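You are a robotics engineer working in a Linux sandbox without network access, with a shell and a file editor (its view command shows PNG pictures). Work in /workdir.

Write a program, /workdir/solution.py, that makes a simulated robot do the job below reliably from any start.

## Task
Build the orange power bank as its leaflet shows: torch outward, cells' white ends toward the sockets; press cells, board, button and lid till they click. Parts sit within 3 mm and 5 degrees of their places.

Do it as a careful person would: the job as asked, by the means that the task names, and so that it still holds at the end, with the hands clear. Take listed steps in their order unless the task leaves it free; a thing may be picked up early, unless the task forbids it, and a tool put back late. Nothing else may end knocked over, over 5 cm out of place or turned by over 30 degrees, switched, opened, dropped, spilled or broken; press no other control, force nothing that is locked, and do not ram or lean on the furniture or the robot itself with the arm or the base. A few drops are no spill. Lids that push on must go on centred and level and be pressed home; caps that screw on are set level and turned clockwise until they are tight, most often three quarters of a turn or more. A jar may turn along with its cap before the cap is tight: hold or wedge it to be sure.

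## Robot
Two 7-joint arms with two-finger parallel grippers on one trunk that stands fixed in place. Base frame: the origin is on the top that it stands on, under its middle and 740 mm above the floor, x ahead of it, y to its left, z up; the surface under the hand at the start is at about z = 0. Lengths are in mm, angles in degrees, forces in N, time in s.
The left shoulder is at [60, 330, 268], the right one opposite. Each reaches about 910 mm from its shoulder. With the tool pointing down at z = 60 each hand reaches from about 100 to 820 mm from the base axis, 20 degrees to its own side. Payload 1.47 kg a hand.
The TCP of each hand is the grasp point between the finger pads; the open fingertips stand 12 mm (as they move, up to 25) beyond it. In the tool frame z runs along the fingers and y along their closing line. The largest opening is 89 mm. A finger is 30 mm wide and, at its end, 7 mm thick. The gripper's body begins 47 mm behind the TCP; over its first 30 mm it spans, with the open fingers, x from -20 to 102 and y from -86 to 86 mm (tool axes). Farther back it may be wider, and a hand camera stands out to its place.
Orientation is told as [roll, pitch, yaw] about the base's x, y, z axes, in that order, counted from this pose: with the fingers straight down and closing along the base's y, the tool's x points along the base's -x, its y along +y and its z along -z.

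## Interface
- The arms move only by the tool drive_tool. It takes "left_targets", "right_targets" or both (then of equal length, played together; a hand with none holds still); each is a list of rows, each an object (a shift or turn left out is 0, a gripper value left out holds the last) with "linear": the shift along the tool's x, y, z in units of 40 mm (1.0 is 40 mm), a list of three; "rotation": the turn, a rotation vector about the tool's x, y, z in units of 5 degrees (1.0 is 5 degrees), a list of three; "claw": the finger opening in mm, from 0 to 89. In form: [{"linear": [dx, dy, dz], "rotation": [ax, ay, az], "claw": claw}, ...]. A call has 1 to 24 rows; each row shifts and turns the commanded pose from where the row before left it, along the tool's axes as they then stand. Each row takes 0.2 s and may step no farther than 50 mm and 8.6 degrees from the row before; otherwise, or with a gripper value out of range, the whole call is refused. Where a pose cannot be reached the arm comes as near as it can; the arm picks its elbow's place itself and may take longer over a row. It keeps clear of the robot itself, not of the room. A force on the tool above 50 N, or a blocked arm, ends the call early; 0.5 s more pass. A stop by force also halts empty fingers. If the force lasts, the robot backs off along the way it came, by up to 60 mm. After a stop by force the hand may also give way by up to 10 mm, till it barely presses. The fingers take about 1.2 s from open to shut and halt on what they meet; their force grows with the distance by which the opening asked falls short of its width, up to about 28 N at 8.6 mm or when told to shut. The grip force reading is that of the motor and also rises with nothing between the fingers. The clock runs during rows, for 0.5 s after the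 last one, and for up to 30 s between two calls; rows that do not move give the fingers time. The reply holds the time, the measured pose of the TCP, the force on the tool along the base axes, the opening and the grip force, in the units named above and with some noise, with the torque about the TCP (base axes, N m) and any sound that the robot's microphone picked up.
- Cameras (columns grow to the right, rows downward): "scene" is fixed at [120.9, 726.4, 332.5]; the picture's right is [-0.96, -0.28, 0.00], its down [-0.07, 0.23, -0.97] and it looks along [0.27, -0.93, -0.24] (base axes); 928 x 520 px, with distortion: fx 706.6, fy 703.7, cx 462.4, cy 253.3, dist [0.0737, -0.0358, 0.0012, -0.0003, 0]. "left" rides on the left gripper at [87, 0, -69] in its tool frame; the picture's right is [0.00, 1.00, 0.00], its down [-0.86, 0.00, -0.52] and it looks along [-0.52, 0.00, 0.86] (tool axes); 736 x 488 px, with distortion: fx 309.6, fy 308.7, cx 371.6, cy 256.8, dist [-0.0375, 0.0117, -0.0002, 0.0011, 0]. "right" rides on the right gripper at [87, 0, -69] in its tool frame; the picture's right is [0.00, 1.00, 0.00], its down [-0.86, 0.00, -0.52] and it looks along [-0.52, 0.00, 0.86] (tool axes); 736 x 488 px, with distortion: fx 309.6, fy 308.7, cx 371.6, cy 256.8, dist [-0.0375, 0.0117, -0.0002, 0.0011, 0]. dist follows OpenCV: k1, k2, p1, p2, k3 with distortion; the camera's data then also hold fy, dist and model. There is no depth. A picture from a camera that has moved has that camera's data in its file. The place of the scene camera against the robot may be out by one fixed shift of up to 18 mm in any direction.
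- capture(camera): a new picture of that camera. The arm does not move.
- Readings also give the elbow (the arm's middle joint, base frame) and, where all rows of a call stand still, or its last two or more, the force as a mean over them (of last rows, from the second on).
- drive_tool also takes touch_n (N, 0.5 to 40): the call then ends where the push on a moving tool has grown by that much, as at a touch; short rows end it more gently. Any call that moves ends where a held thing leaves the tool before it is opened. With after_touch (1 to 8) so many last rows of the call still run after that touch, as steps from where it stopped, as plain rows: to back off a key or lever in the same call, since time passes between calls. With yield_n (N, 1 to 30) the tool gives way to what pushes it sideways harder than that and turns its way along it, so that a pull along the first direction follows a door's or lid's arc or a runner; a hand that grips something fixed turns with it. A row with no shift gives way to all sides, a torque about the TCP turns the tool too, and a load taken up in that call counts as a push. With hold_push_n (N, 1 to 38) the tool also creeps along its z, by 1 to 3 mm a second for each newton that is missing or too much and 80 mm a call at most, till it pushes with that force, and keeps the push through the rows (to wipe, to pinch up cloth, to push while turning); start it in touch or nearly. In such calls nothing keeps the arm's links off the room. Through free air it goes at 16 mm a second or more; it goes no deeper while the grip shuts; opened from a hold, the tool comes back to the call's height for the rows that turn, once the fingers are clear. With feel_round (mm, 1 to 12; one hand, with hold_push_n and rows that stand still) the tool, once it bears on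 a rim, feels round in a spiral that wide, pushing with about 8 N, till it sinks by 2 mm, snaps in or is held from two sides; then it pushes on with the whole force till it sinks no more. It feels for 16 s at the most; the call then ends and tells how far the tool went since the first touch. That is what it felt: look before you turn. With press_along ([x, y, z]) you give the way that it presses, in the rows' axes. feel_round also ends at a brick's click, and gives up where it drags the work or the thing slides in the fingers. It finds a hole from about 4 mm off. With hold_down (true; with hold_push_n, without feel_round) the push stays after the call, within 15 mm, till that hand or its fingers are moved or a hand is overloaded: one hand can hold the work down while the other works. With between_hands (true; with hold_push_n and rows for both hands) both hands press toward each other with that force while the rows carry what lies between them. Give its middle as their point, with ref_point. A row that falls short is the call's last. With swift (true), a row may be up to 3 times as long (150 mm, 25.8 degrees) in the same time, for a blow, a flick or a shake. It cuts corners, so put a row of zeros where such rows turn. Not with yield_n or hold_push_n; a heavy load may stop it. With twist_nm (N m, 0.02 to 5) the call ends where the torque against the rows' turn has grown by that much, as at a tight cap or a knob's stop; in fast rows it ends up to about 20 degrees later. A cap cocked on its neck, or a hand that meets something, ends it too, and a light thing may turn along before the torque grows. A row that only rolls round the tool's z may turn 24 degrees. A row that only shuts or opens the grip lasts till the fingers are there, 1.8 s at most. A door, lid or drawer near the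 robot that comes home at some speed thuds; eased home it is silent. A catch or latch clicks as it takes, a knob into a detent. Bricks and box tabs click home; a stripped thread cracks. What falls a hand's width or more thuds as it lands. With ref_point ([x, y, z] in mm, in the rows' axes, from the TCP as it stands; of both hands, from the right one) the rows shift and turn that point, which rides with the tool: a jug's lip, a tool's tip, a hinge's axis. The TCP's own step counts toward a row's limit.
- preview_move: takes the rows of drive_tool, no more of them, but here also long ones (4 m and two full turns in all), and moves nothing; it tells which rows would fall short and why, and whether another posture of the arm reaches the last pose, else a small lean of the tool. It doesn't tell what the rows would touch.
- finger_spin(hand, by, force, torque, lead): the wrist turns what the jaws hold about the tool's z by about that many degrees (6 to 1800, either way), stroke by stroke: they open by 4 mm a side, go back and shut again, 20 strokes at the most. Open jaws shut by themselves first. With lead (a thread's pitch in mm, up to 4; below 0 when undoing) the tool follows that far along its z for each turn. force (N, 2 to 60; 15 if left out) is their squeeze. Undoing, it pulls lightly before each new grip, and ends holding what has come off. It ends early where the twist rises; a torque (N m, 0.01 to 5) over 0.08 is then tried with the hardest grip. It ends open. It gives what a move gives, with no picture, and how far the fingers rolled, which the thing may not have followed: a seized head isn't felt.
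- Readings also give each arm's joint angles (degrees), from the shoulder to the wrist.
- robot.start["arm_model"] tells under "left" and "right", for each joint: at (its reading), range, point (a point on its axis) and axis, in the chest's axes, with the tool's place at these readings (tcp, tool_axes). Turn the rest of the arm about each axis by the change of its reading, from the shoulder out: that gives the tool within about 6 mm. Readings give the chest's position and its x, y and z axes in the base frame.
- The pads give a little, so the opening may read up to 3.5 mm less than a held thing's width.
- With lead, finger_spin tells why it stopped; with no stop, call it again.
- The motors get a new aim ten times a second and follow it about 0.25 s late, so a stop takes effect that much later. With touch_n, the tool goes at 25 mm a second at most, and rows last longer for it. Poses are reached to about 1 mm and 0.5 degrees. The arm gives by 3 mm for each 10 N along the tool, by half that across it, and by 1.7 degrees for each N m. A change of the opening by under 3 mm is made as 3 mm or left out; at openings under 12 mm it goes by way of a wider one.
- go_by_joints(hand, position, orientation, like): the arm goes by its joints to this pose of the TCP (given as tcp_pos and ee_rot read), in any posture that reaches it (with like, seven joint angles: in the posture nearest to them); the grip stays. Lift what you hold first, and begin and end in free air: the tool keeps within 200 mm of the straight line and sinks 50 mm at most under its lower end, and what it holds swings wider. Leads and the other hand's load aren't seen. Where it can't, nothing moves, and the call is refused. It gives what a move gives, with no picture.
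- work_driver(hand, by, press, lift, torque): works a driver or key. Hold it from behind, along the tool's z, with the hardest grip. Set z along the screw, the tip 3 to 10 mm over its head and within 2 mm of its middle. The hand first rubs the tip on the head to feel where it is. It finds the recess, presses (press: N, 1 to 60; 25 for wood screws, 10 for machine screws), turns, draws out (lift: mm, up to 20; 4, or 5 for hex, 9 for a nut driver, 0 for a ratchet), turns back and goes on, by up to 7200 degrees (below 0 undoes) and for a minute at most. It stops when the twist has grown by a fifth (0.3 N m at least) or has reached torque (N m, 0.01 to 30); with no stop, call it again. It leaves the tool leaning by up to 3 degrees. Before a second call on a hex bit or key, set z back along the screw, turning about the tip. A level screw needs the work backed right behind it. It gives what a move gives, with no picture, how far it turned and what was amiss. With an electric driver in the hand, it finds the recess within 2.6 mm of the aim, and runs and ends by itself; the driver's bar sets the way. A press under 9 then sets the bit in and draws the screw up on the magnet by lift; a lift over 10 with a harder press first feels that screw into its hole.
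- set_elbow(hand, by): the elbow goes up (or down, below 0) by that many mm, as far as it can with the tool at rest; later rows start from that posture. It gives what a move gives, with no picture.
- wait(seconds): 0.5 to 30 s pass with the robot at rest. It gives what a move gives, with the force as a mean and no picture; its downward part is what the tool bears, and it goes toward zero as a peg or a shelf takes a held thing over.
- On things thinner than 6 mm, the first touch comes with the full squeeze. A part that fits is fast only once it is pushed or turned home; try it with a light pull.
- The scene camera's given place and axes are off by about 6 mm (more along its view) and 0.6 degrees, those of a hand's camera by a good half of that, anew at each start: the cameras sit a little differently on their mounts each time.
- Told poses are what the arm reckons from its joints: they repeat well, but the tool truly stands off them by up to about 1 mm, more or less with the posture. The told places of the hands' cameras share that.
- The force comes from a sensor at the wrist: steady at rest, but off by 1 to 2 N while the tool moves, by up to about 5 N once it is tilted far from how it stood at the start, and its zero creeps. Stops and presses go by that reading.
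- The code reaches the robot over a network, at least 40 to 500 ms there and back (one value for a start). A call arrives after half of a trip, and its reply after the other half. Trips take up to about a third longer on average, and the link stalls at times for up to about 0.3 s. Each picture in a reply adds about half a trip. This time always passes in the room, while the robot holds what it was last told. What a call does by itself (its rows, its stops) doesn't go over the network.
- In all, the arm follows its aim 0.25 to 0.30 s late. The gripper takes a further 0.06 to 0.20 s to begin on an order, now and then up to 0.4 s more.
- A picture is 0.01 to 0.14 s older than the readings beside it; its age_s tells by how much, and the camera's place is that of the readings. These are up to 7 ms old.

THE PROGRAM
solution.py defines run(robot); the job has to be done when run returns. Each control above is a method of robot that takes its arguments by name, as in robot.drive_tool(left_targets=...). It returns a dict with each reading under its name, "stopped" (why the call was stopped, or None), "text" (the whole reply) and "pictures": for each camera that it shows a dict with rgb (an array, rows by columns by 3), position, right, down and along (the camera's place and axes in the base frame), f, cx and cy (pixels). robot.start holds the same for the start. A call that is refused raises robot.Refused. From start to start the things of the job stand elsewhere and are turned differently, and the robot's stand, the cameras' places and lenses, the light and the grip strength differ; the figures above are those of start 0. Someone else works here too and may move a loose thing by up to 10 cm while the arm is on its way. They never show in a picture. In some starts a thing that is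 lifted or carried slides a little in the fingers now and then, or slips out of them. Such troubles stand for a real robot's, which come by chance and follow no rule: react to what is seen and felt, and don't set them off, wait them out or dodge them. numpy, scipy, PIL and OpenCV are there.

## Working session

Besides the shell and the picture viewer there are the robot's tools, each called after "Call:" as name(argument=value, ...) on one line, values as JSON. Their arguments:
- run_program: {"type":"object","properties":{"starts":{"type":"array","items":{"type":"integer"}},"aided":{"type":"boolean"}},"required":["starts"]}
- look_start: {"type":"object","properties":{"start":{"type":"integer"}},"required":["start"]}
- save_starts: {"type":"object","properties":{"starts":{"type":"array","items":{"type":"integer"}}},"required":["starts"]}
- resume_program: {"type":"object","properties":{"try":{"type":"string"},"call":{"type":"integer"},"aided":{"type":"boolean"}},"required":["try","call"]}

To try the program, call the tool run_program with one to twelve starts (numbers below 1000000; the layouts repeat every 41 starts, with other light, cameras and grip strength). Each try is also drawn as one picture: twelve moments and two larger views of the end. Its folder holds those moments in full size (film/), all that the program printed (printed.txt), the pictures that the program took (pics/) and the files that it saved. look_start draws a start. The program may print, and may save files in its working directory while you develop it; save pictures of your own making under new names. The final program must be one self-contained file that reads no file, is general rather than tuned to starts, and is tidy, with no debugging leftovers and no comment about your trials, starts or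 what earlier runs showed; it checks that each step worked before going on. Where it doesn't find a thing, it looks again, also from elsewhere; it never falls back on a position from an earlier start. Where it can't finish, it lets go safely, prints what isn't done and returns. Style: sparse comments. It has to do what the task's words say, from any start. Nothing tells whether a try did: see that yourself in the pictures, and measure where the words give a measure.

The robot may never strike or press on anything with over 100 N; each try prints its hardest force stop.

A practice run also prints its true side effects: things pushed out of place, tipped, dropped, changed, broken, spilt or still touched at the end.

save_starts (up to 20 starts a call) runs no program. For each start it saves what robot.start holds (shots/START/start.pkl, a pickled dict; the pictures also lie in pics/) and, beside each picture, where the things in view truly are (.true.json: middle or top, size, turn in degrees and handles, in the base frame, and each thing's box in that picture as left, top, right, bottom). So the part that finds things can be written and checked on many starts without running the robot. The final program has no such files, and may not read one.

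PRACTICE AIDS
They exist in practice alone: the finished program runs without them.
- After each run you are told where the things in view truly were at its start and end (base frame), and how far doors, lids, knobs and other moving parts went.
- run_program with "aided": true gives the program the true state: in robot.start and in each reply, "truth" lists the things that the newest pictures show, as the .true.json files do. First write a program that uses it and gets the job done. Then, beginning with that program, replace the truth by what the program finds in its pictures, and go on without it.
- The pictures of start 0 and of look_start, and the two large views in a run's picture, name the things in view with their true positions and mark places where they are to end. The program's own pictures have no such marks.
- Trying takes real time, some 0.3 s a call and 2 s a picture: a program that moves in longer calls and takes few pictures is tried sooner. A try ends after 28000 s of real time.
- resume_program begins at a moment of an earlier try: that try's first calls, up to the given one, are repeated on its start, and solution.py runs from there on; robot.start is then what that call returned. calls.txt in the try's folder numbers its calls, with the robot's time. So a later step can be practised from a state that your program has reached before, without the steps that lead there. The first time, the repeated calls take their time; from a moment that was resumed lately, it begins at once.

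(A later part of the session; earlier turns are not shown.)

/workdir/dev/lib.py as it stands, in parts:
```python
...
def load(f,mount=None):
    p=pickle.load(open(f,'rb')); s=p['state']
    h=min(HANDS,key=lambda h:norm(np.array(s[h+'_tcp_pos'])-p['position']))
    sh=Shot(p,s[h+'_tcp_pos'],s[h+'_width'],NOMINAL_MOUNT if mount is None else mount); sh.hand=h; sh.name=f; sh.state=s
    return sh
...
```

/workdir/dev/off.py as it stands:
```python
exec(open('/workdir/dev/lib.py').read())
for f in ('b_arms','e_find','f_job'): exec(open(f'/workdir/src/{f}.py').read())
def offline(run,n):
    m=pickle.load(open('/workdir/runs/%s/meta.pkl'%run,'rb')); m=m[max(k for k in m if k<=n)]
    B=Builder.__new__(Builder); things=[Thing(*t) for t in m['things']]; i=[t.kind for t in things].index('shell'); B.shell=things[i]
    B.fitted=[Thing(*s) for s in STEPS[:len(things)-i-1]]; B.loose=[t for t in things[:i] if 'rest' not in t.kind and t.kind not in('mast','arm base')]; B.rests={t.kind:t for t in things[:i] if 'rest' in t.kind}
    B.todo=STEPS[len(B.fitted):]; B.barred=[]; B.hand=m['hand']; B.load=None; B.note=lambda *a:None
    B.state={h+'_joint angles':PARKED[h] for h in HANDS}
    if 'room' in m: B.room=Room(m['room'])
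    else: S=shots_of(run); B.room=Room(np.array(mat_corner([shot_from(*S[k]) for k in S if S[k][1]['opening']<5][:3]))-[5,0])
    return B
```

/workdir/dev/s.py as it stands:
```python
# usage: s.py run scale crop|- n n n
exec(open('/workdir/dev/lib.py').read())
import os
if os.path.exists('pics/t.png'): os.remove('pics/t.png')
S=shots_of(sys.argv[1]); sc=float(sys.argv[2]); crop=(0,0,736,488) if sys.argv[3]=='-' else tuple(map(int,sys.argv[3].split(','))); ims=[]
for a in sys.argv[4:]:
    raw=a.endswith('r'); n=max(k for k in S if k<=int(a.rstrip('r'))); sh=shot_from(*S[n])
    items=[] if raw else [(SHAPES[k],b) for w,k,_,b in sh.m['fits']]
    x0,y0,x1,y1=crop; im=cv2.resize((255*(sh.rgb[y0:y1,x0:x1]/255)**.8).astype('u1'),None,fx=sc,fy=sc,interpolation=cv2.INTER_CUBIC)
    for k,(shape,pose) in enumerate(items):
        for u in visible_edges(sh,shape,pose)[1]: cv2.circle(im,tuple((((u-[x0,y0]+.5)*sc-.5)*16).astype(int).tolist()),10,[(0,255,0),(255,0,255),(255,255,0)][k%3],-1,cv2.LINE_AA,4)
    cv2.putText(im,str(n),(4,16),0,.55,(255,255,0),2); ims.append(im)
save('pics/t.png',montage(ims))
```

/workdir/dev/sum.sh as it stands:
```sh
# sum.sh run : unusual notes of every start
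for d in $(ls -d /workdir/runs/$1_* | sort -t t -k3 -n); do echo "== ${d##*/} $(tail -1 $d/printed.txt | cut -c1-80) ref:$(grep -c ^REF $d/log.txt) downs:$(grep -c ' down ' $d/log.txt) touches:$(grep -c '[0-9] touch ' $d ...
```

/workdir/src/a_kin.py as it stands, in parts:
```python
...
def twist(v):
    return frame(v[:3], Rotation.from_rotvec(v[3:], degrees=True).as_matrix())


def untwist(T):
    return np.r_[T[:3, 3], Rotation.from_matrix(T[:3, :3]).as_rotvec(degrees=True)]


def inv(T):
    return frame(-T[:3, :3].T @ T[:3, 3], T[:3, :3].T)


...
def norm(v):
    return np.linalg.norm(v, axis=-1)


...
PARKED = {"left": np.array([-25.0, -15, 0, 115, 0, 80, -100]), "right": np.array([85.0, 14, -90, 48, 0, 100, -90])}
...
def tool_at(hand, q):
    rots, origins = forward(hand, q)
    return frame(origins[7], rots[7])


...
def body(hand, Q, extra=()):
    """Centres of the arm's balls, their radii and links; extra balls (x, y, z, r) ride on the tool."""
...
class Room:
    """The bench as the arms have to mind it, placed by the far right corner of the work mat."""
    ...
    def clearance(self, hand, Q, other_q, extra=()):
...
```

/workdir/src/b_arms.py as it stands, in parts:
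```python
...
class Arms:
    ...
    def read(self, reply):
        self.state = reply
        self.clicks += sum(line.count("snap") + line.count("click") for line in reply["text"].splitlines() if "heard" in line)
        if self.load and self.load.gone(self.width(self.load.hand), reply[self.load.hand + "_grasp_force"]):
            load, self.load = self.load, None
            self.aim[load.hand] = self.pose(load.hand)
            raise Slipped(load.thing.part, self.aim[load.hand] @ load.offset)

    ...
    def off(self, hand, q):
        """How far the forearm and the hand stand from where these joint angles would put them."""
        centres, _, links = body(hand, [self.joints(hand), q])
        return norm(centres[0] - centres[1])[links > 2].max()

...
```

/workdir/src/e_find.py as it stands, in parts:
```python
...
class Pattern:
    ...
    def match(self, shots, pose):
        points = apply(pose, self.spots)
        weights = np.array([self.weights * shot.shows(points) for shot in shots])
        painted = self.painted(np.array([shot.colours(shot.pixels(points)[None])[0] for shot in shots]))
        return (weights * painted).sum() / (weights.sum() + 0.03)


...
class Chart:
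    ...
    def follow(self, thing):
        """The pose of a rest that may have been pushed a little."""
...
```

Call:
run_program(starts=[82,83,84,85,86,87,88,89,90,91], aided=true)

```text
start 82: the program ran to its end; ended at 783 s after 567 calls; force stops 0; side effects: none; picture: runs/053_start82/film.png
truly, at the start (base frame, mm): orange bank shell middle [265.0, -91.0, 6.0], turned -22.0 degrees; white torch plate middle [197.0, -272.0, 15.0], turned -84.0 degrees; blue contact plate middle [200.0, -310.0, 15.0], turned -84.0 degrees; black socket plate middle [204.0, -348.0, 15.0], turned -84.0 degrees; grey foam pad middle [414.0, -305.0, 15.0], turned -90.0 degrees; grey foam pad middle [476.0, -305.0, 15.0], turned -90.0 degrees; green battery cell middle [274.0, 172.0, 9.0], turned -159.0 degrees; green battery cell middle [124.0, -39.0, 9.0], turned 173.0 degrees; green battery cell middle [203.0, -30.0, 9.0], turned -18.0 degrees; green battery cell middle [360.0, 73.0, 9.0], turned -111.0 degrees; red power board middle [299.0, -207.0, 17.0], turned -82.0 degrees; yellow push button middle [342.0, -270.0, 7.0], turned -123.0 degrees; orange bank lid middle [449.0, -82.0, 7.0], turned -71.0 degrees; leaflet middle [615.0, -147.0, 133.0], turned -91.0 degrees; foam pad rest middle [445.0, -305.0, 7.0], turned -90.0 degrees; white cell rest middle [229.0, 46.0, 3.0], turned -105.0 degrees
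truly, at the end (base frame, mm): orange bank shell middle [271.0, -102.0, 6.0], turned -22.0 degrees; white torch plate middle [188.0, -68.0, 14.0], turned -22.0 degrees; blue contact plate middle [256.0, -96.0, 14.0], turned -22.0 degrees; black socket plate middle [354.0, -136.0, 14.0], turned -22.0 degrees; grey foam pad middle [222.0, -82.0, 23.0], turned 158.0 degrees; green battery cell middle [226.0, -72.0, 12.0], turned -22.0 degrees; green battery cell middle [293.0, -99.0, 12.0], turned -22.0 degrees; green battery cell middle [285.0, -120.0, 12.0], turned -22.0 degrees; green battery cell middle [218.0, -92.0, 12.0], turned -22.0 degrees; red power board middle [337.0, -129.0, 14.0], turned -21.0 degrees; yellow push button middle [330.0, -126.0, 21.0], turned -133.0 degrees; orange bank lid middle [271.0, -102.0, 20.0], turned -22.0 degrees; leaflet middle [619.0, 450.0, 133.0], turned -90.0 degrees
DONE

start 83: the program ran to its end; ended at 1089 s after 603 calls; force stops 0; side effects: none; picture: runs/053_start83/film.png
truly, at the start (base frame, mm): orange bank shell middle [266.0, -168.0, 6.0], turned -5.0 degrees; white torch plate middle [227.0, -338.0, 15.0], turned -99.0 degrees; blue contact plate middle [221.0, -375.0, 15.0], turned -99.0 degrees; black socket plate middle [216.0, -413.0, 15.0], turned -99.0 degrees; grey foam pad middle [418.0, -360.0, 15.0], turned -87.0 degrees; grey foam pad middle [480.0, -357.0, 15.0], turned -87.0 degrees; green battery cell middle [277.0, -263.0, 9.0], turned 17.0 degrees; green battery cell middle [475.0, -51.0, 9.0], turned 105.0 degrees; green battery cell middle [164.0, 18.0, 9.0], turned -40.0 degrees; green battery cell middle [260.0, 78.0, 9.0], turned 175.0 degrees; red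 power board middle [321.0, -345.0, 17.0], turned -76.0 degrees; yellow push button middle [449.0, -472.0, 7.0], turned 137.0 degrees; orange bank lid middle [408.0, -182.0, 7.0], turned -89.0 degrees; leaflet middle [622.0, -166.0, 133.0], turned -91.0 degrees; white cell rest middle [305.0, -5.0, 3.0], turned -90.0 degrees; grey plate rest middle [221.0, -375.0, 5.0], turned -99.0 degrees
truly, at the end (base frame, mm): orange bank shell middle [272.0, -164.0, 6.0], turned -3.0 degrees; red power board middle [343.0, -169.0, 14.0], turned -3.0 degrees; yellow push button middle [335.0, -168.0, 21.0], turned 75.0 degrees; orange bank lid middle [272.0, -164.0, 20.0], turned -4.0 degrees; purple back cover middle [325.0, 400.0, 35.0], turned -90.0 degrees; leaflet middle [619.0, 400.0, 133.0], turned -90.0 degrees; red scrap tray middle [380.0, 555.0, 10.0], turned -90.0 degrees; clamped phone middle [329.0, 400.0, 19.0], turned -90.0 degrees
DONE

start 84: the program ran to its end; ended at 992 s after 715 calls; force stops 0; side effects: none; picture: runs/053_start84/film.png
truly, at the start (base frame, mm): orange bank shell middle [125.0, -162.0, 6.0], turned -100.0 degrees; white torch plate middle [257.0, -269.0, 15.0], turned -96.0 degrees; blue contact plate middle [253.0, -307.0, 15.0], turned -96.0 degrees; black socket plate middle [249.0, -345.0, 15.0], turned -96.0 degrees; grey foam pad middle [359.0, -370.0, 15.0], turned -95.0 degrees; grey foam pad middle [421.0, -376.0, 15.0], turned -95.0 degrees; green battery cell middle [419.0, -67.0, 9.0], turned 85.0 degrees; green battery cell middle [155.0, 92.0, 9.0], turned -54.0 degrees; green battery cell middle [248.0, -189.0, 9.0], turned 109.0 degrees; green battery cell middle [308.0, -117.0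, 9.0], turned -85.0 degrees; red power board middle [435.0, -191.0, 17.0], turned -71.0 degrees; yellow push button middle [371.0, -277.0, 7.0], turned -64.0 degrees; orange bank lid middle [453.0, 148.0, 7.0], turned 15.0 degrees; foam pad rest middle [390.0, -373.0, 7.0], turned -95.0 degrees; white cell rest middle [305.0, 45.0, 3.0], turned -90.0 degrees; leaflet middle [619.0, -130.0, 133.0], turned -90.0 degrees
truly, at the end (base frame, mm): orange bank shell middle [142.0, -140.0, 6.0], turned -86.0 degrees; black socket plate middle [149.0, -241.0, 11.0], turned -86.0 degrees; red power board middle [147.0, -211.0, 14.0], turned -85.0 degrees; yellow push button middle [146.0, -203.0, 21.0], turned -143.0 degrees; orange bank lid middle [142.0, -140.0, 20.0], turned -86.0 degrees; purple back cover middle [325.0, 450.0, 35.0], turned -90.0 degrees; leaflet middle [619.0, 450.0, 133.0], turned -90.0 degrees; clamped phone middle [329.0, 450.0, 19.0], turned -90.0 degrees; red scrap tray middle [380.0, 605.0, 10.0], turned -90.0 degrees
DONE

start 85: the program ran to its end; ended at 778 s after 591 calls; force stops 0; side effects: none; picture: runs/053_start85/film.png
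truly, at the start (base frame, mm): orange bank shell middle [236.0, -368.0, 6.0], turned 42.0 degrees; white torch plate middle [219.0, -506.0, 15.0], turned -103.0 degrees; blue contact plate middle [210.0, -543.0, 15.0], turned -103.0 degrees; black socket plate middle [202.0, -580.0, 15.0], turned -103.0 degrees; grey foam pad middle [364.0, -555.0, 15.0], turned -90.0 degrees; grey foam pad middle [426.0, -555.0, 15.0], turned -90.0 degrees; green battery cell middle [125.0, -145.0, 9.0], turned -57.0 degrees; green battery cell middle [81.0, -501.0, 9.0], turned 65.0 degrees; green battery cell middle [277.0, -89.0, 9.0], turned 140.0 degrees; green battery cell middle [434.0, -458.0, 9.0], turned -94.0 degrees; red power board middle [295.0, -539.0, 17.0], turned -93.0 degrees; yellow push button middle [214.0, -647.0, 7.0], turned -47.0 degrees; orange bank lid middle [372.0, -382.0, 7.0], turned -89.0 degrees; grey plate rest middle [210.0, -543.0, 5.0], turned -103.0 degrees; power board rest middle [295.0, -539.0, 7.0], turned -93.0 degrees; leaflet middle [569.0, 200.0, 133.0], turned -90.0 degrees
truly, at the end (base frame, mm): orange bank shell middle [236.0, -369.0, 6.0], turned 43.0 degrees; white torch plate middle [170.0, -431.0, 14.0], turned 43.0 degrees; blue contact plate middle [224.0, -381.0, 14.0], turned 43.0 degrees; black socket plate middle [302.0, -309.0, 14.0], turned 42.0 degrees; grey foam pad middle [198.0, -405.0, 23.0], turned 43.0 degrees; grey foam pad middle [251.0, -356.0, 23.0], turned 43.0 degrees; green battery cell middle [258.0, -365.0, 12.0], turned 43.0 degrees; green battery cell middle [243.0, -348.0, 12.0], turned 43.0 degrees; green battery cell middle [190.0, -397.0, 12.0], turned 43.0 degrees; green battery cell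 middle [205.0, -414.0, 12.0], turned 43.0 degrees; red power board middle [289.0, -321.0, 14.0], turned 43.0 degrees; yellow push button middle [283.0, -327.0, 21.0], turned -57.0 degrees; orange bank lid middle [236.0, -369.0, 20.0], turned 43.0 degrees; leaflet middle [569.0, 200.0, 133.0], turned -90.0 degrees; purple back cover middle [275.0, 200.0, 35.0], turned -90.0 degrees
DONE

start 86: the program ran to its end; ended at 672 s after 542 calls; force stops 0; side effects: none; picture: runs/053_start86/film.png
truly, at the start (base frame, mm): orange bank shell middle [328.0, -119.0, 6.0], turned -89.0 degrees; white torch plate middle [192.0, -199.0, 15.0], turned -87.0 degrees; blue contact plate middle [194.0, -237.0, 15.0], turned -87.0 degrees; black socket plate middle [196.0, -275.0, 15.0], turned -87.0 degrees; grey foam pad middle [408.0, -188.0, 15.0], turned -86.0 degrees; grey foam pad middle [470.0, -184.0, 15.0], turned -86.0 degrees; green battery cell middle [334.0, 22.0, 13.0], turned 128.0 degrees; green battery cell middle [153.0, -58.0, 9.0], turned -143.0 degrees; green battery cell middle [245.0, -129.0, 9.0], turned 59.0 degrees; green battery cell middle [169.0, 106.0, 9.0], turned -1.0 degrees; red power board middle [292.0, -309.0, 17.0], turned -63.0 degrees; orange bank lid middle [455.0, 23.0, 7.0], turned -93.0 degrees; power board rest middle [291.0, -308.0, 7.0], turned -63.0 degrees; foam pad rest middle [439.0, -186.0, 7.0], turned -86.0 degrees; white cell rest middle [333.0, 42.0, 3.0], turned -87.0 degrees; leaflet middle [619.0, -130.0, 133.0], turned -90.0 degrees
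truly, at the end (base frame, mm): orange bank shell middle [333.0, -116.0, 6.0], turned -89.0 degrees; red power board middle [334.0, -188.0, 14.0], turned -89.0 degrees; yellow push button middle [334.0, -179.0, 21.0], turned -62.0 degrees; orange bank lid middle [333.0, -116.0, 20.0], turned -89.0 degrees; purple back cover middle [325.0, 450.0, 35.0], turned -90.0 degrees; leaflet middle [619.0, 450.0, 133.0], turned -90.0 degrees; clamped phone middle [329.0, 450.0, 19.0], turned -90.0 degrees; red scrap tray middle [380.0, 605.0, 10.0], turned -90.0 degrees; port board rest middle [265.0, 585.0, 7.0], turned -90.0 degrees
DONE

start 87: the program ran to its end; ended at 1045 s after 659 calls; force stops 0; side effects: none; picture: runs/053_start87/film.png
truly, at the start (base frame, mm): orange bank shell middle [280.0, -376.0, 6.0], turned 149.0 degrees; white torch plate middle [246.0, -536.0, 15.0], turned -90.0 degrees; blue contact plate middle [246.0, -574.0, 15.0], turned -90.0 degrees; black socket plate middle [246.0, -612.0, 15.0], turned -90.0 degrees; grey foam pad middle [317.0, -684.0, 15.0], turned -87.0 degrees; grey foam pad middle [379.0, -682.0, 15.0], turned -87.0 degrees; green battery cell middle [141.0, -572.0, 9.0], turned -28.0 degrees; green battery cell middle [162.0, -245.0, 9.0], turned 4.0 degrees; green battery cell middle [456.0, -259.0, 9.0], turned 26.0 degrees; green battery cell middle [290.0, -152.0, 9.0], turned -151.0 degrees; red power board middle [335.0, -545.0, 17.0], turned -86.0 degrees; yellow push button middle [258.0, -658.0, 7.0], turned -84.0 degrees; orange bank lid middle [440.0, -470.0, 7.0], turned 81.0 degrees; leaflet middle [619.0, 150.0, 133.0], turned -90.0 degrees; purple back cover middle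 [325.0, 150.0, 35.0], turned -90.0 degrees; clamped phone middle [329.0, 150.0, 19.0], turned -90.0 degrees
truly, at the end (base frame, mm): orange bank shell middle [280.0, -375.0, 6.0], turned 148.0 degrees; white torch plate middle [357.0, -422.0, 14.0], turned 148.0 degrees; blue contact plate middle [294.0, -384.0, 14.0], turned 148.0 degrees; black socket plate middle [204.0, -328.0, 14.0], turned 148.0 degrees; grey foam pad middle [263.0, -365.0, 23.0], turned -32.0 degrees; green battery cell middle [257.0, -374.0, 12.0], turned 148.0 degrees; green battery cell middle [269.0, -355.0, 12.0], turned 148.0 degrees; green battery cell middle [331.0, -393.0, 12.0], turned 148.0 degrees; green battery cell middle [319.0, -412.0, 12.0], turned 148.0 degrees; yellow push button middle [226.0, -341.0, 21.0], turned -157.0 degrees; orange bank lid middle [280.0, -375.0, 20.0], turned 148.0 degrees; red scrap tray middle [380.0, 305.0, 10.0], turned -90.0 degrees; port board rest middle [265.0, 285.0, 7.0], turned -90.0 degrees
DONE

start 88: the program ran to its end; ended at 726 s after 544 calls; force stops 0; side effects: none; picture: runs/053_start88/film.png
truly, at the start (base frame, mm): orange bank shell middle [203.0, -122.0, 6.0], turned -138.0 degrees; white torch plate middle [252.0, -306.0, 15.0], turned -107.0 degrees; blue contact plate middle [241.0, -343.0, 15.0], turned -107.0 degrees; black socket plate middle [231.0, -379.0, 15.0], turned -107.0 degrees; grey foam pad middle [421.0, -204.0, 15.0], turned -94.0 degrees; grey foam pad middle [483.0, -208.0, 15.0], turned -94.0 degrees; green battery cell middle [335.0, 186.0, 9.0], turned -166.0 degrees; green battery cell middle [296.0, 121.0, 9.0], turned -111.0 degrees; green battery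 cell middle [370.0, 103.0, 11.0], turned -97.0 degrees; green battery cell middle [142.0, 78.0, 9.0], turned -132.0 degrees; red power board middle [344.0, -237.0, 17.0], turned -97.0 degrees; yellow push button middle [336.0, -367.0, 7.0], turned 28.0 degrees; orange bank lid middle [441.0, 65.0, 7.0], turned -93.0 degrees; white cell rest middle [305.0, 45.0, 3.0], turned -90.0 degrees; leaflet middle [619.0, -118.0, 133.0], turned -90.0 degrees; foam pad rest middle [452.0, -206.0, 7.0], turned -94.0 degrees
truly, at the end (base frame, mm): orange bank shell middle [201.0, -128.0, 6.0], turned -139.0 degrees; red power board middle [147.0, -175.0, 14.0], turned -138.0 degrees; yellow push button middle [153.0, -169.0, 21.0], turned -21.0 degrees; orange bank lid middle [201.0, -128.0, 20.0], turned -139.0 degrees; purple back cover middle [325.0, 450.0, 35.0], turned -90.0 degrees; leaflet middle [619.0, 450.0, 133.0], turned -90.0 degrees; clamped phone middle [329.0, 450.0, 19.0], turned -90.0 degrees; red scrap tray middle [380.0, 605.0, 10.0], turned -90.0 degrees; port board rest middle [265.0, 585.0, 7.0], turned -90.0 degrees
DONE

start 89: the program ran to its end; ended at 721 s after 554 calls; force stops 0; side effects: none; picture: runs/053_start89/film.png
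truly, at the start (base frame, mm): orange bank shell middle [177.0, -87.0, 6.0], turned 9.0 degrees; white torch plate middle [200.0, -253.0, 15.0], turned -76.0 degrees; blue contact plate middle [209.0, -290.0, 15.0], turned -76.0 degrees; black socket plate middle [217.0, -327.0, 15.0], turned -76.0 degrees; grey foam pad middle [381.0, -363.0, 15.0], turned -93.0 degrees; grey foam pad middle [443.0, -366.0, 15.0], turned -93.0 degrees; green battery cell middle [203.0, -176.0, 9.0], turned -133.0 degrees; green battery cell middle [316.0, -62.0, 9.0], turned -95.0 degrees; green battery cell middle [161.0, 40.0, 9.0], turned 17.0 degrees; green battery cell middle [337.0, -174.0, 9.0], turned 107.0 degrees; red power board middle [328.0, -259.0, 17.0], turned -93.0 degrees; yellow push button middle [313.0, -331.0, 7.0], turned 133.0 degrees; orange bank lid middle [440.0, -85.0, 7.0], turned 84.0 degrees; leaflet middle [617.0, -101.0, 133.0], turned -92.0 degrees; white cell rest middle [305.0, 45.0, 3.0], turned -90.0 degrees; grey plate rest middle [209.0, -290.0, 5.0], turned -76.0 degrees
truly, at the end (base frame, mm): orange bank shell middle [179.0, -88.0, 6.0], turned 9.0 degrees; yellow push button middle [241.0, -78.0, 21.0], turned 78.0 degrees; orange bank lid middle [179.0, -88.0, 20.0], turned 9.0 degrees; purple back cover middle [325.0, 450.0, 35.0], turned -90.0 degrees; leaflet middle [619.0, 450.0, 133.0], turned -90.0 degrees; clamped phone middle [329.0, 450.0, 19.0], turned -90.0 degrees; red scrap tray middle [380.0, 605.0, 10.0], turned -90.0 degrees; port board rest middle [265.0, 585.0, 7.0], turned -90.0 degrees
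DONE

start 90: the program ran to its end; ended at 930 s after 617 calls; force stops 0; side effects: none; picture: runs/053_start90/film.png
truly, at the start (base frame, mm): orange bank shell middle [285.0, 93.0, 6.0], turned -180.0 degrees; white torch plate middle [183.0, -359.0, 15.0], turned -86.0 degrees; blue contact plate middle [186.0, -397.0, 15.0], turned -86.0 degrees; black socket plate middle [188.0, -435.0, 15.0], turned -86.0 degrees; grey foam pad middle [326.0, -493.0, 15.0], turned -85.0 degrees; grey foam pad middle [388.0, -487.0, 15.0], turned -85.0 degrees; green battery cell middle [253.0, -154.0, 9.0], turned -128.0 degrees; green battery cell middle [289.0, -217.0, 9.0], turned 169.0 degrees; green battery cell middle [453.0, -105.0, 9.0], turned 87.0 degrees; green battery cell middle [372.0, -192.0, 9.0], turned -19.0 degrees; red power board middle [396.0, -380.0, 17.0], turned -89.0 degrees; yellow push button middle [232.0, -224.0, 7.0], turned -120.0 degrees; orange bank lid middle [368.0, -290.0, 7.0], turned 173.0 degrees; foam pad rest middle [357.0, -490.0, 7.0], turned -85.0 degrees; power board rest middle [396.0, -379.0, 7.0], turned -89.0 degrees; white cell rest middle [305.0, -55.0, 3.0], turned -90.0 degrees
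truly, at the end (base frame, mm): orange bank shell middle [284.0, 92.0, 6.0], turned 180.0 degrees; white torch plate middle [374.0, 92.0, 14.0], turned 179.0 degrees; blue contact plate middle [301.0, 92.0, 14.0], turned 180.0 degrees; black socket plate middle [195.0, 93.0, 14.0], turned 180.0 degrees; green battery cell middle [337.0, 81.0, 12.0], turned 180.0 degrees; green battery cell middle [265.0, 103.0, 12.0], turned 180.0 degrees; green battery cell middle [338.0, 103.0, 12.0], turned 180.0 degrees; green battery cell middle [265.0, 81.0, 12.0], turned 180.0 degrees; red power board middle [213.0, 93.0, 14.0], turned -178.0 degrees; yellow push button middle [221.0, 93.0, 21.0], turned -73.0 degrees; orange bank lid middle [284.0, 92.0, 20.0], turned 180.0 degrees; purple back cover middle [325.0, 350.0, 35.0], turned -90.0 degrees; leaflet middle [619.0, 350.0, 133.0], turned -90.0 degrees; clamped phone middle [329.0, 350.0, 19.0], turned -90.0 degrees
DONE

start 91: the program ran to its end; ended at 934 s after 633 calls; force stops 0; side effects: none; picture: runs/053_start91/film.png
truly, at the start (base frame, mm): orange bank shell middle [143.0, -123.0, 6.0], turned 152.0 degrees; white torch plate middle [174.0, -254.0, 15.0], turned -96.0 degrees; blue contact plate middle [170.0, -291.0, 15.0], turned -96.0 degrees; black socket plate middle [165.0, -329.0, 15.0], turned -96.0 degrees; grey foam pad middle [366.0, -303.0, 15.0], turned -86.0 degrees; grey foam pad middle [428.0, -299.0, 15.0], turned -86.0 degrees; green battery cell middle [218.0, 59.0, 13.0], turned -76.0 degrees; green battery cell middle [383.0, 82.0, 9.0], turned 22.0 degrees; green battery cell middle [289.0, 148.0, 9.0], turned -151.0 degrees; green battery cell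 middle [120.0, 114.0, 9.0], turned 7.0 degrees; red power board middle [259.0, -244.0, 17.0], turned -74.0 degrees; yellow push button middle [284.0, -67.0, 7.0], turned 21.0 degrees; orange bank lid middle [389.0, -119.0, 7.0], turned -94.0 degrees; leaflet middle [568.0, -130.0, 133.0], turned -91.0 degrees; foam pad rest middle [397.0, -301.0, 7.0], turned -86.0 degrees; power board rest middle [259.0, -243.0, 7.0], turned -74.0 degrees
truly, at the end (base frame, mm): orange bank shell middle [142.0, -119.0, 6.0], turned 152.0 degrees; red power board middle [79.0, -86.0, 14.0], turned 152.0 degrees; yellow push button middle [87.0, -90.0, 21.0], turned -37.0 degrees; orange bank lid middle [142.0, -119.0, 20.0], turned 152.0 degrees; leaflet middle [569.0, 450.0, 133.0], turned -90.0 degrees; purple back cover middle [275.0, 450.0, 35.0], turned -90.0 degrees; clamped phone middle [279.0, 450.0, 19.0], turned -90.0 degrees
DONE
```

```bash
cd /workdir; grep -E "^>>|^ODD" runs/053_start84/log.txt | sed -n '/STEP 2 /,/STEP 3 /p' | cut -c1-170; H=30 sh dev/sum.sh 053 | grep -v -E "would fall short|relay none|tool went since" | cut -c1-130 | uniq -c -f1 | cut -c5- | head -70
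```

```text
>> #130 ==== STEP 2 socket plate real 193s
>> #130 plan socket plate left cost 74 price 0 [ 249.03 -344.74] lift 0.0
>> #145 sight socket plate [-0.21 -0.32 -0.94 -0.    1.3  -0.24] 0.99 | true-fit [ 0.3 -0.5  1. ] 0 tilt 0
>> #148 shut socket plate [ 0.15 -0.12  0.64  0.1  -0.   -0.08] (2.4, 24.9, array([ 0.1, -0.2,  0. ])) 
>> #156 load socket plate [-0.01 -0.38  0.03  0.25 -0.    0.01] 0.8 | true-fit [ 0.9 -0.3  1.1] 0 tilt 0
>> #156 shell  [-0.2   0.13  0.13 -0.   -0.    0.07] 0.98 | true-fit [-0.2  0.  -0.6] 0 tilt 0
>> #159 shell  [ 0.21  0.19  0.04 -0.01 -0.01 -0.06] 0.97 | true-fit [-0.4  0.2 -0.7] 0 tilt 0
>> #161 feel socket plate [ 0.21  0.09 -8.5  -0.1  -0.1   0.2 ] 0 
ODD #162 drive_tool left ['the left tool went since the first touch: [-3.8, 2.0, -2.4]']
>> #162 down socket plate [-3.27 -1.51 -5.8  -0.4  -0.1  -0.5 ] -1.5 
>> #166 shell  [ 1.88 -2.18 -0.   -0.01 -0.01 -0.45] 0.97 | true-fit [-0.4  0.3 -0.7] -0 tilt 0
>> #170 feel socket plate [ 0.25 -0.1  -8.2   0.5   0.3   0.55] 0 
ODD #171 drive_tool left ['the left tool went since the first touch: [-1.6, -3.3, -9.2]', 'stopped in row 2 (left hand): it sank and bears again, or is held from two side
>> #171 down socket plate [-1.73  3.46  1.3   0.4   0.3   0.35] -1.5 
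>> #178 shell  [-3.14 -1.44  0.13 -0.   -0.01 -0.07] 0.98 | true-fit [-0.7 -0.7 -0.8] -0 tilt 0
>> #178 check socket plate [ 0.13  1.96 -0.14 -0.18  0.8   0.58] 0.79 | true-fit [-0.4 -6.6 -2.9] -1 tilt 0
>> #178 paint socket plate 0.0
>> #178 ==== STEP 3 cell real 284s
  1 == 053_start82 DONE ref:0 downs:13 touches:7
  1 #96 SLIDE contact plate [ 0.42 -1.04 1.85 0. ] w 2.4
  1 #295 plan relay right cost 45 price 10 [203.68 -30.8 ] lift 0.0
  1 ODD #458 drive_tool left ['stopped in row 3 (left hand): the held thing left the tool; the commanded pose is now the measured one'
  1 ODD #459 drive_tool left ['stopped in row 3 (left hand): the held thing left the tool; the commanded pose is now the measured one'
  1 #463 SLIDE pad [-0.05 0.03 3.36 0. ] w 36.0
  1 == 053_start83 DONE ref:0 downs:12 touches:7
  1 #32 stock 5 1 {'cell': 1}
  1 ODD #414 drive_tool right ['the right forearm leant on something, up to 39 N', 'stopped in row 2 (right hand): the arm was blocked
  1 ODD #417 drive_tool right ['the right forearm leant on something, up to 29 N', 'stopped in row 2 (right hand): the arm was blocked
  1 ODD #418 drive_tool right ['the right forearm leant on something, up to 56 N', 'stopped in row 3 (right hand): the arm was blocked
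  1 ODD #419 drive_tool right ['the right forearm leant on something, up to 16 N', 'stopped in row 2 (right hand): the arm was blocked
  1 #419 again the fingers met something on their way to the button
  1 ODD #420 go_by_joints right ['the right forearm leant on something, up to 8 N']
  1 #577 slid lid
  1 == 053_start84 DONE ref:0 downs:19 touches:7
  1 #26 plan shell 20 20 15 left cost 44 price 30 [ 123.87 -160.99] lift 0.0
  1 #590 slid lid
  1 #621 again the lid does not go into its place
  1 #690 slid lid
  1 == 053_start85 DONE ref:4 downs:13 touches:7
  1 #194 again the right hand cannot come down there
  1 #299 SLIDE cell [-0.58 -1.89 1.1 0. ] w 18.5
  1 #384 SLIDE board [-0.06 -0.43 2.3 0. ] w 31.2
  1 #388 slid board
  1 #507 SLIDE pad [ 0.44 -0.04 2.16 0. ] w 36.5
  1 == 053_start86 DONE ref:0 downs:12 touches:7
  1 == 053_start87 DONE ref:4 downs:12 touches:7
  1 #231 SLIDE cell [ 0.64 -0.1 2.1 0. ] w 18.0
  1 #309 SLIDE cell [-2.47 -0.37 -0.34 0. ] w 18.4
  1 ODD #484 go_by_joints right ['heard: thud', 'stopped (right hand): the held thing left the tool; the commanded pose is now the mea
  1 #484 again the pad slipped out of the fingers
  1 #509 plan relay right cost 140 price 70 [ 275.47 -431.26] lift 0.0
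  1 #538 SLIDE pad [-0.18 -0.46 2.71 0. ] w 58.8
  1 #538 again the pad slipped out of the fingers
  1 == 053_start88 DONE ref:1 downs:12 touches:7
  1 #517 slid lid
  1 == 053_start89 DONE ref:2 downs:15 touches:7
  1 #166 slid cell
  1 #200 SLIDE cell [-1.9 -0.3 1.09 0. ] w 17.9
  1 #244 slid cell
  1 #326 SLIDE board [-1.45 -1.33 2.3 0. ] w 31.4
  1 #415 SLIDE pad [0.81 0.5 2.09 0. ] w 36.5
  1 #467 SLIDE pad [-0.99 -0.28 4.27 0. ] w 35.8
  1 #526 slid lid
  1 == 053_start90 DONE ref:4 downs:15 touches:7
  1 ODD #141 drive_tool right ["right hand out of reach, approached as far as the arm can: row 3 (row 3: the arm would meet the robot'
  1 #371 slid board
  1 #382 again the board lies askew
  1 #406 slid board
  1 ODD #523 drive_tool right ['stopped in row 3 (right hand): the held thing left the tool; the commanded pose is now the measured on
  1 ODD #524 drive_tool right ['stopped in row 3 (right hand): the held thing left the tool; the commanded pose is now the measured on
  1 == 053_start91 DONE ref:1 downs:11 touches:7
  1 ODD #93 drive_tool left ['stopped in row 4 (left hand): the held thing left the tool; the commanded pose is now the measured one']
  1 #93 SLIDE contact plate [ 3.6 0.23 15.4 0. ] w 0.0
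  1 #93 again the contact plate slipped out of the fingers
  1 #112 stock 5 1 {'cell': 1}
  1 #193 slid cell
  1 #195 SLIDE cell [-0.15 0.07 2.35 0. ] w 18.1
  1 ODD #536 drive_tool left ['stopped in row 2 (left hand): the held thing left the tool; the commanded pose is now the measured one'
  1 #536 again the lid slipped out of the fingers
```

View /workdir/runs/053_start84/film.png

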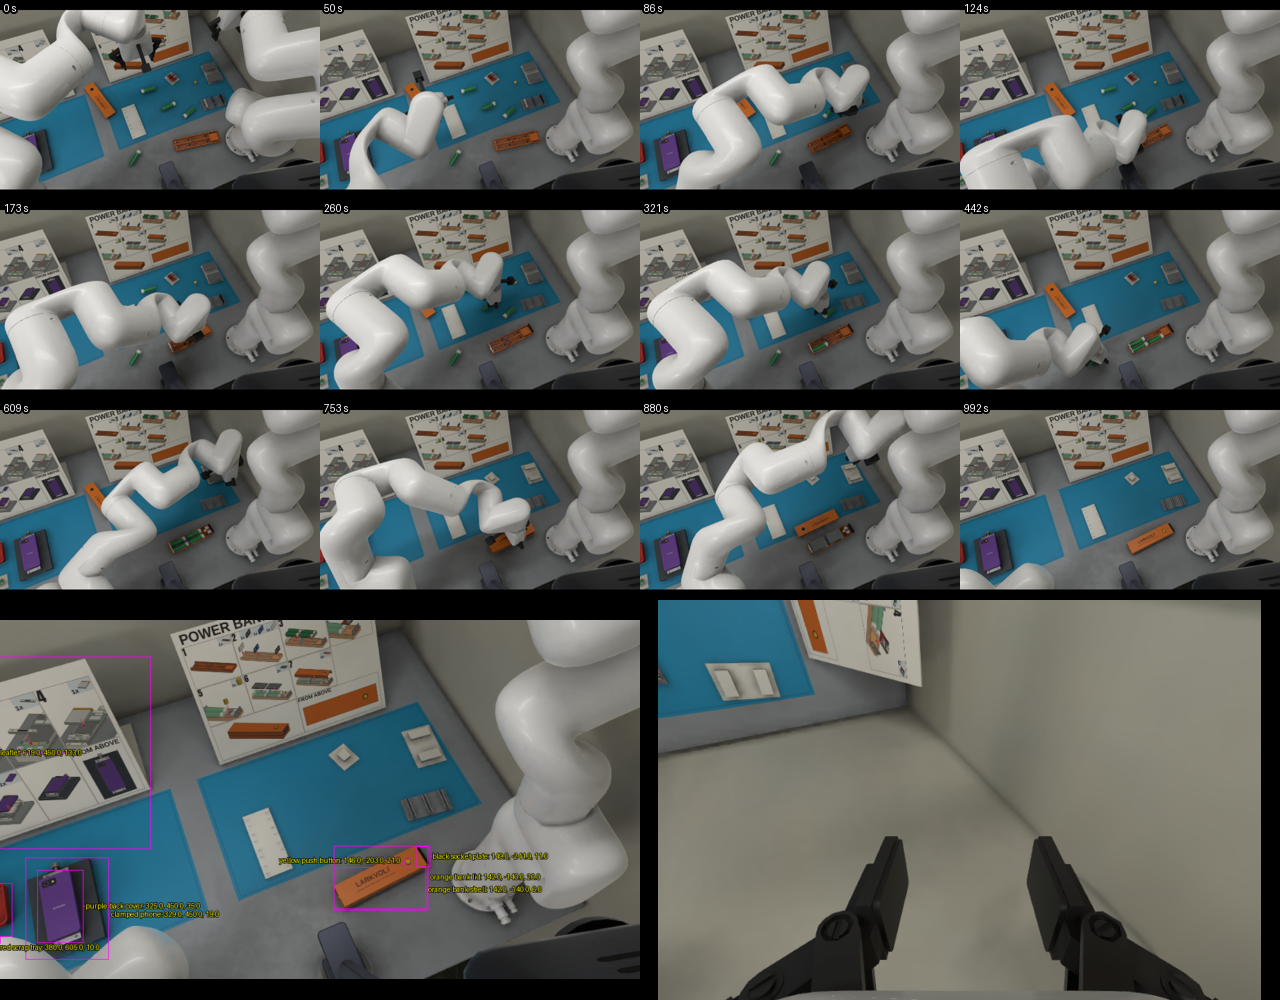

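```bash
cd /workdir; python3 dev/s.py 053_start84 2 220,60,520,400 159 166 178 178r; grep -E "^#(40[5-9]|41[0-9]|420) " runs/053_start83/log.txt | sed 's/ M=.*q=/ q=/; s/drive_tool/dt/' | cut -c1-190; python3 - <<'E'
exec(open('/workdir/dev/off.py').read())
import re
M=pickle.load(open('runs/053_start83/meta.pkl','rb')); room=Room(M[max(M)]['room']); print(M[max(M)]['room'])
for l in open('runs/053_start83/log.txt'):
    m=re.match(r'#(\d+) (\w+) (right).* q=(\[.*?\])',l)
    if m and 'leant' in l:
        q=np.array(eval(m[4])); P,r,k=body('right',q); P=P[0]
        w=P[:,1]-r-room.wall; f=np.maximum(0.87*(room.front+14-P[:,0])+0.49*P[:,2],P[:,2]-268)-r
        i=np.argmin(np.where(k>1,w,999)); j=np.argmin(f)
        print(m[1],'wall %.0f'%w[i],k[i],P[i].round(),'leaflet %.0f'%f[j],k[j],P[j].round(),'maxx %.0f'%(P[:,0]+r).max(),'clear',room.clearance('right',q,PARKED['left']).round())
E
grep -h "paint.*plate" runs/04[7-9]_*/log.txt runs/05*/log.txt | awk '{print $4,$6}' | sort | awk '{a[$1]=a[$1]" "$2} END{for(k in a) print k,a[k]}' | cut -c1-260
```

```text
#405 dt right {} t=736.8 p=[341.0, -170.2, 85.3] r=[0.1, -0.3, -3.8] F=[0.0, 0.0, -0.1] q=[25.0, -13.3, 5.0, 157.7, 1.9, 35.3, -147.9]
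#406 dt right {} t=739.4 p=[340.7, -170.0, 85.0] r=[0.1, -0.2, -3.8] F=[0.2, 0.0, -0.2] q=[25.0, -13.3, 5.0, 157.7, 1.9, 35.3, -147.9]
#407 go_by_joints right {} t=741.6 p=[494.8, -248.6, 100.8] r=[7.2, 8.3, -81.7] F=[0.7, -0.2, 0.2] q=2.5 like=[57.1, 4.2, -48.6, 139.0, 21.3, 32.9, -106.8]
#408 go_by_joints right {} t=744.0 p=[454.9, -463.5, 72.3] r=[-0.1, -0.1, -128.6] F=[0.2, 0.0, -0.2] q=3.1 like=[50.7, 15.9, -68.7, 138.5, 24.3, 38.2, -88.0]
#409 preview_move right {} ['every row is in reach']
#410 preview_move right {} ['every row is in reach']
#411 dt right {} t=747.3 p=[425.4, -429.1, 72.4] r=[0.0, -0.1, -128.8] F=[0.3, 0.0, -0.1] q=[64.3, -4.1, -80.2, 147.0, -7.5, 33.9, -60.8]
#412 wait None {'seconds': 0.5}
#413 capture None {'camera': 'right'}
#414 dt right {} t=752.0 p=[443.4, -451.9, 72.4] r=[-0.2, -0.8, -128.3] F=[0.1, 0.0, 0.1] q=[93.7, -9.5, -112.0, 141.5, -16.1, 36.4, -57.0] ['the right forearm leant on something, up to 39 N
#415 wait None {'seconds': 0.5}
#416 capture None {'camera': 'right'}
#417 dt right {} t=755.6 p=[447.1, -456.5, 67.1] r=[0.3, -0.8, -127.8] F=[0.2, 0.0, 0.0] q=[95.8, -12.0, -114.8, 140.8, -20.2, 35.8, -55.0] ['the right forearm leant on something, up to 29 N
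#418 dt right {'touch_n': 5} t=758.0 p=[447.3, -447.9, 66.4] r=[0.7, -1.3, -127.8] F=[0.3, -0.1, -0.1] q=[96.6, -11.3, -114.2, 141.5, -20.7, 35.3, -53.2] ['the right forearm leant on somethi
#419 dt right {} t=759.5 p=[449.4, -454.9, 68.9] r=[0.4, -0.8, -128.0] F=[0.2, 0.0, 0.0] q=[95.8, -12.1, -114.4, 140.5, -20.6, 36.0, -54.1] ['the right forearm leant on something, up to 16 N
#420 go_by_joints right {} t=765.1 p=[454.8, -412.2, 129.9] r=[0.0, 16.1, 0.1] F=[0.2, 0.2, -0.4] q=0.6 like=[51.8, 15.1, -64.9, 123.9, 10.7, 65.9, 160.0] ['the right forearm leant on someth
(np.float64(506.0), np.float64(-469.0))
414 wall -6 4 [ 185. -505.  528.] leaflet 68 7 [ 498. -383.  143.] maxx 519 clear [-20.]
417 wall -19 4 [ 186. -518.  519.] leaflet 63 7 [ 501. -387.  138.] maxx 522 clear [-33.]
418 wall -12 4 [ 189. -511.  521.] leaflet 62 7 [ 501. -377.  137.] maxx 522 clear [-26.]
419 wall -18 4 [ 187. -517.  520.] leaflet 62 7 [ 504. -386.  140.] maxx 525 clear [-32.]
420 wall 60 7 [ 476. -460.  202.] leaflet 82 7 [ 527. -412.  229.] maxx 566 clear [48.]
socket  0.0 0.0 0.0 0.0 0.71 0.86 0.91 0.91 0.93 0.96 0.96 0.97 0.97 0.97 0.97 0.97 0.97 0.97 0.97 0.97 0.97 0.97 0.97 0.97 0.97 0.97 0.97 0.97 0.97 0.97 0.97 0.97 0.97
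torch  0.0 0.0 0.19 0.79 0.83 0.84 0.86 0.88 0.89 0.9 0.92 0.93 0.93 0.94 0.94 0.95 0.97 0.97 0.97 0.97 0.97 0.97 0.97 0.97 0.97 0.97 0.97 0.97 0.97 0.97 0.97 0.97 0.97 0.97 0.97 0.97
contact  0.49 0.92 0.96 0.96 0.96 0.96 0.97 0.97 0.97 0.97 0.97 0.97 0.97 0.97 0.97 0.97 0.97 0.97 0.97 0.97 0.97 0.97 0.97 0.97 0.97 0.97 0.97 0.97 0.97 0.97 0.97 0.97 0.97
```

View /workdir/pics/t.png

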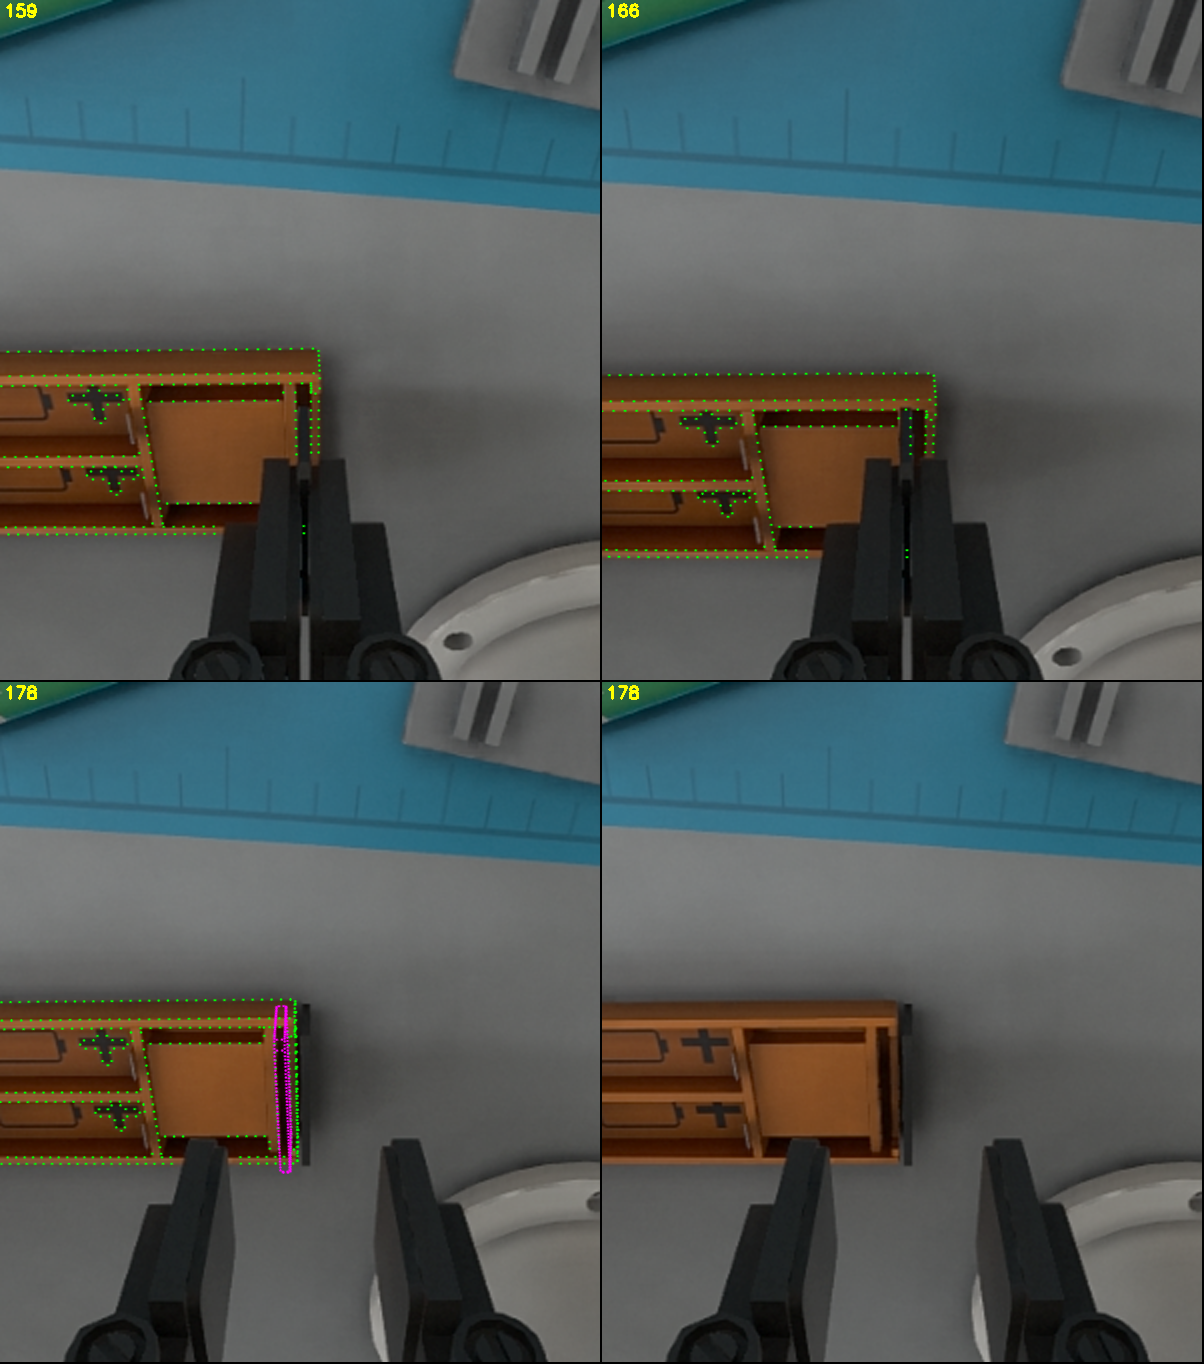

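```bash
cd /workdir; grep -B1 -E "paint (socket|torch|contact) plate 0\.[0-7]" runs/04[4-9]_*/log.txt runs/05*/log.txt | grep check | sed 's/runs.//; s/.log.txt-//' | awk '{$1=$1};1' | sed 's/\[[^]]*\]//' | cut -c1-110
cat > dev/elb.py <<'E'
exec(open('/workdir/dev/lib.py').read())
import os,re
R=[]
for d in sorted(glob.glob('runs/04[89]_*')+glob.glob('runs/05[03]_*')):
    last={}
    for l in open(d+'/log.txt'):
        m=re.match(r'#(\d+) (\w+) (left|right).*? q=(\[.*?\])',l)
        if not m: continue
        h=m[3]; q=np.array(eval(m[4]))
        if m[2]=='drive_tool' and h in last: R.append((d[5:],int(m[1]),h,last[h],q))
        last[h]=q
out=[]
for d,n,h,a,b in R:
    A,B=tool_at(h,a),tool_at(h,b); dist=norm((B-A)[:3,3])
    if dist<12: continue
    Q=a; step=untwist(inv(A)@B)
    for p in (.34,.67,1): Q,ok=follow(h,Q,A@twist(p*step))
    P,r,k=body(h,[a,Q[0],b]); e=(k==3)|(k==4)
    out.append((d,n,h,a,b,Q[0],dist,norm(P[1,e]-P[2,e]).max(),norm(P[0,e]-P[2,e]).max()))
pickle.dump(out,open('/tmp/elb.pkl','wb'))
err=np.array([o[7] for o in out]); q2=np.array([min(abs(o[3][1]),abs(o[4][1]),abs(o[5][1])) for o in out]); dist=np.array([o[6] for o in out])
for lo,hi in ((0,5),(5,10),(10,20),(20,35),(35,200)):
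    for d0,d1 in ((12,35),(35,400)):
        s=(q2>=lo)&(q2<hi)&(dist>=d0)&(dist<d1); print(lo,hi,'dist',d0,s.sum(),np.percentile(err[s],[50,90,99,100]).round())
for o in sorted(out,key=lambda o:-o[7])[:10]: print(o[0],o[1],o[2],o[3].round(),o[4].round(),'pred',o[5][:3].round(),'d %.0f err %.0f'%o[6:8])
E
python3 dev/elb.py
```

```text
045_start6>> #56 check torch plate  0.99 | true-fit [-0.2 0.5 -0. ] -0 tilt 0
046_start6>> #230 check torch plate  0.99 | true-fit [-0.2 0.7 -0.1] 1 tilt 0
047_start5>> #84 check torch plate  0.15 | true-fit [ 9.4 3. -2. ] 0 tilt 0
047_start5>> #467 check torch plate  0.21 | true-fit [-1.4 1.1 0.8] 1 tilt 0
047_start5>> #553 check torch plate  0.16 | true-fit [11. 6.6 -2.1] 2 tilt 0
047_start6>> #135 check socket plate  0.73 | true-fit [1.9 2.3 0. ] -1 tilt 0
049_start44>> #479 check socket plate  0.74 | true-fit [-0.3 -0.2 -0.1] 180 tilt 0
049_start6>> #147 check socket plate  0.7 | true-fit [ 1.5 2.5 -0.2] 0 tilt 0
050_start6>> #145 check socket plate  0.72 | true-fit [ 1.7 2.3 -0.1] 0 tilt 0
053_start84>> #178 check socket plate  0.79 | true-fit [-0.4 -6.6 -2.9] -1 tilt 0
053_start85>> #86 check torch plate  0.94 | true-fit [-0.4 0.2 0.3] -0 tilt 0
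053_start91>> #131 check contact plate  0.95 | true-fit [0.2 0.4 0. ] -0 tilt 0
0 5 dist 12 228 [  0.   0.   9. 105.]
0 5 dist 35 204 [ 0.  1. 12. 23.]
5 10 dist 12 397 [0. 0. 5. 6.]
5 10 dist 35 213 [  0.   2.   8. 207.]
10 20 dist 12 949 [0. 1. 4. 5.]
10 20 dist 35 382 [ 0.  2.  6. 27.]
20 35 dist 12 771 [ 0.  1.  4. 21.]
20 35 dist 35 420 [ 1.  2.  5. 59.]
35 200 dist 12 796 [ 0.  1.  5. 28.]
35 200 dist 35 442 [  1.   2.  75. 170.]
049_start3 487 right [  71.   -9. -105.  142.  -19.   42. -111.] [ 34. -22. -67. 154. -34.  45. -96.] pred [  88.   21. -114.] d 70 err 207
053_start84 143 left [ 76.  76.  23.  21. -22.  84.  77.] [ 63.  61.  24.  52. -22.  71.  76.] pred [77. 90. 25.] d 69 err 170
050_start7 113 left [73. 50.  6. 67. -5. 63. 93.] [ 66.  80.  73.  30. -71.  90. 108.] pred [79. 68.  6.] d 69 err 134
049_start7 106 left [73. 50.  6. 67. -5. 63. 93.] [ 66.  80.  72.  29. -70.  90. 108.] pred [79. 68.  6.] d 67 err 132
053_start89 110 left [74. 50.  3. 67. -3. 63. 92.] [ 68.  81.  71.  27. -68.  90. 107.] pred [80. 69.  3.] d 69 err 131
053_start83 414 right [ 64.  -4. -80. 147.  -8.  34. -61.] [  94.  -10. -112.  142.  -16.   36.  -57.] pred [ 55.  11. -71.] d 29 err 105
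048_start54 453 right [ 116.   47. -117.  167.   54.   53.  -37.] [ 151.   51. -137.  178.   42.   52.  -14.] pred [ 138.   63. -121.] d 69 err 94
048_start5 305 left [ 75.  27.   5. 110.  -2.  35.  84.] [ 57.  38.  27.  96. -22.  43.  96.] pred [75. 35.  5.] d 47 err 59
053_start84 140 left [74. 58.  1. 52. -1. 70. 68.] [ 76.  76.  23.  21. -22.  84.  77.] pred [79. 73.  1.] d 70 err 48
050_start6 118 left [ 71.  63.  20.  50. -31.  66.  76.] [ 66.  67.  31.  50. -43.  67.  79.] pred [71. 65. 19.] d 23 err 28
```

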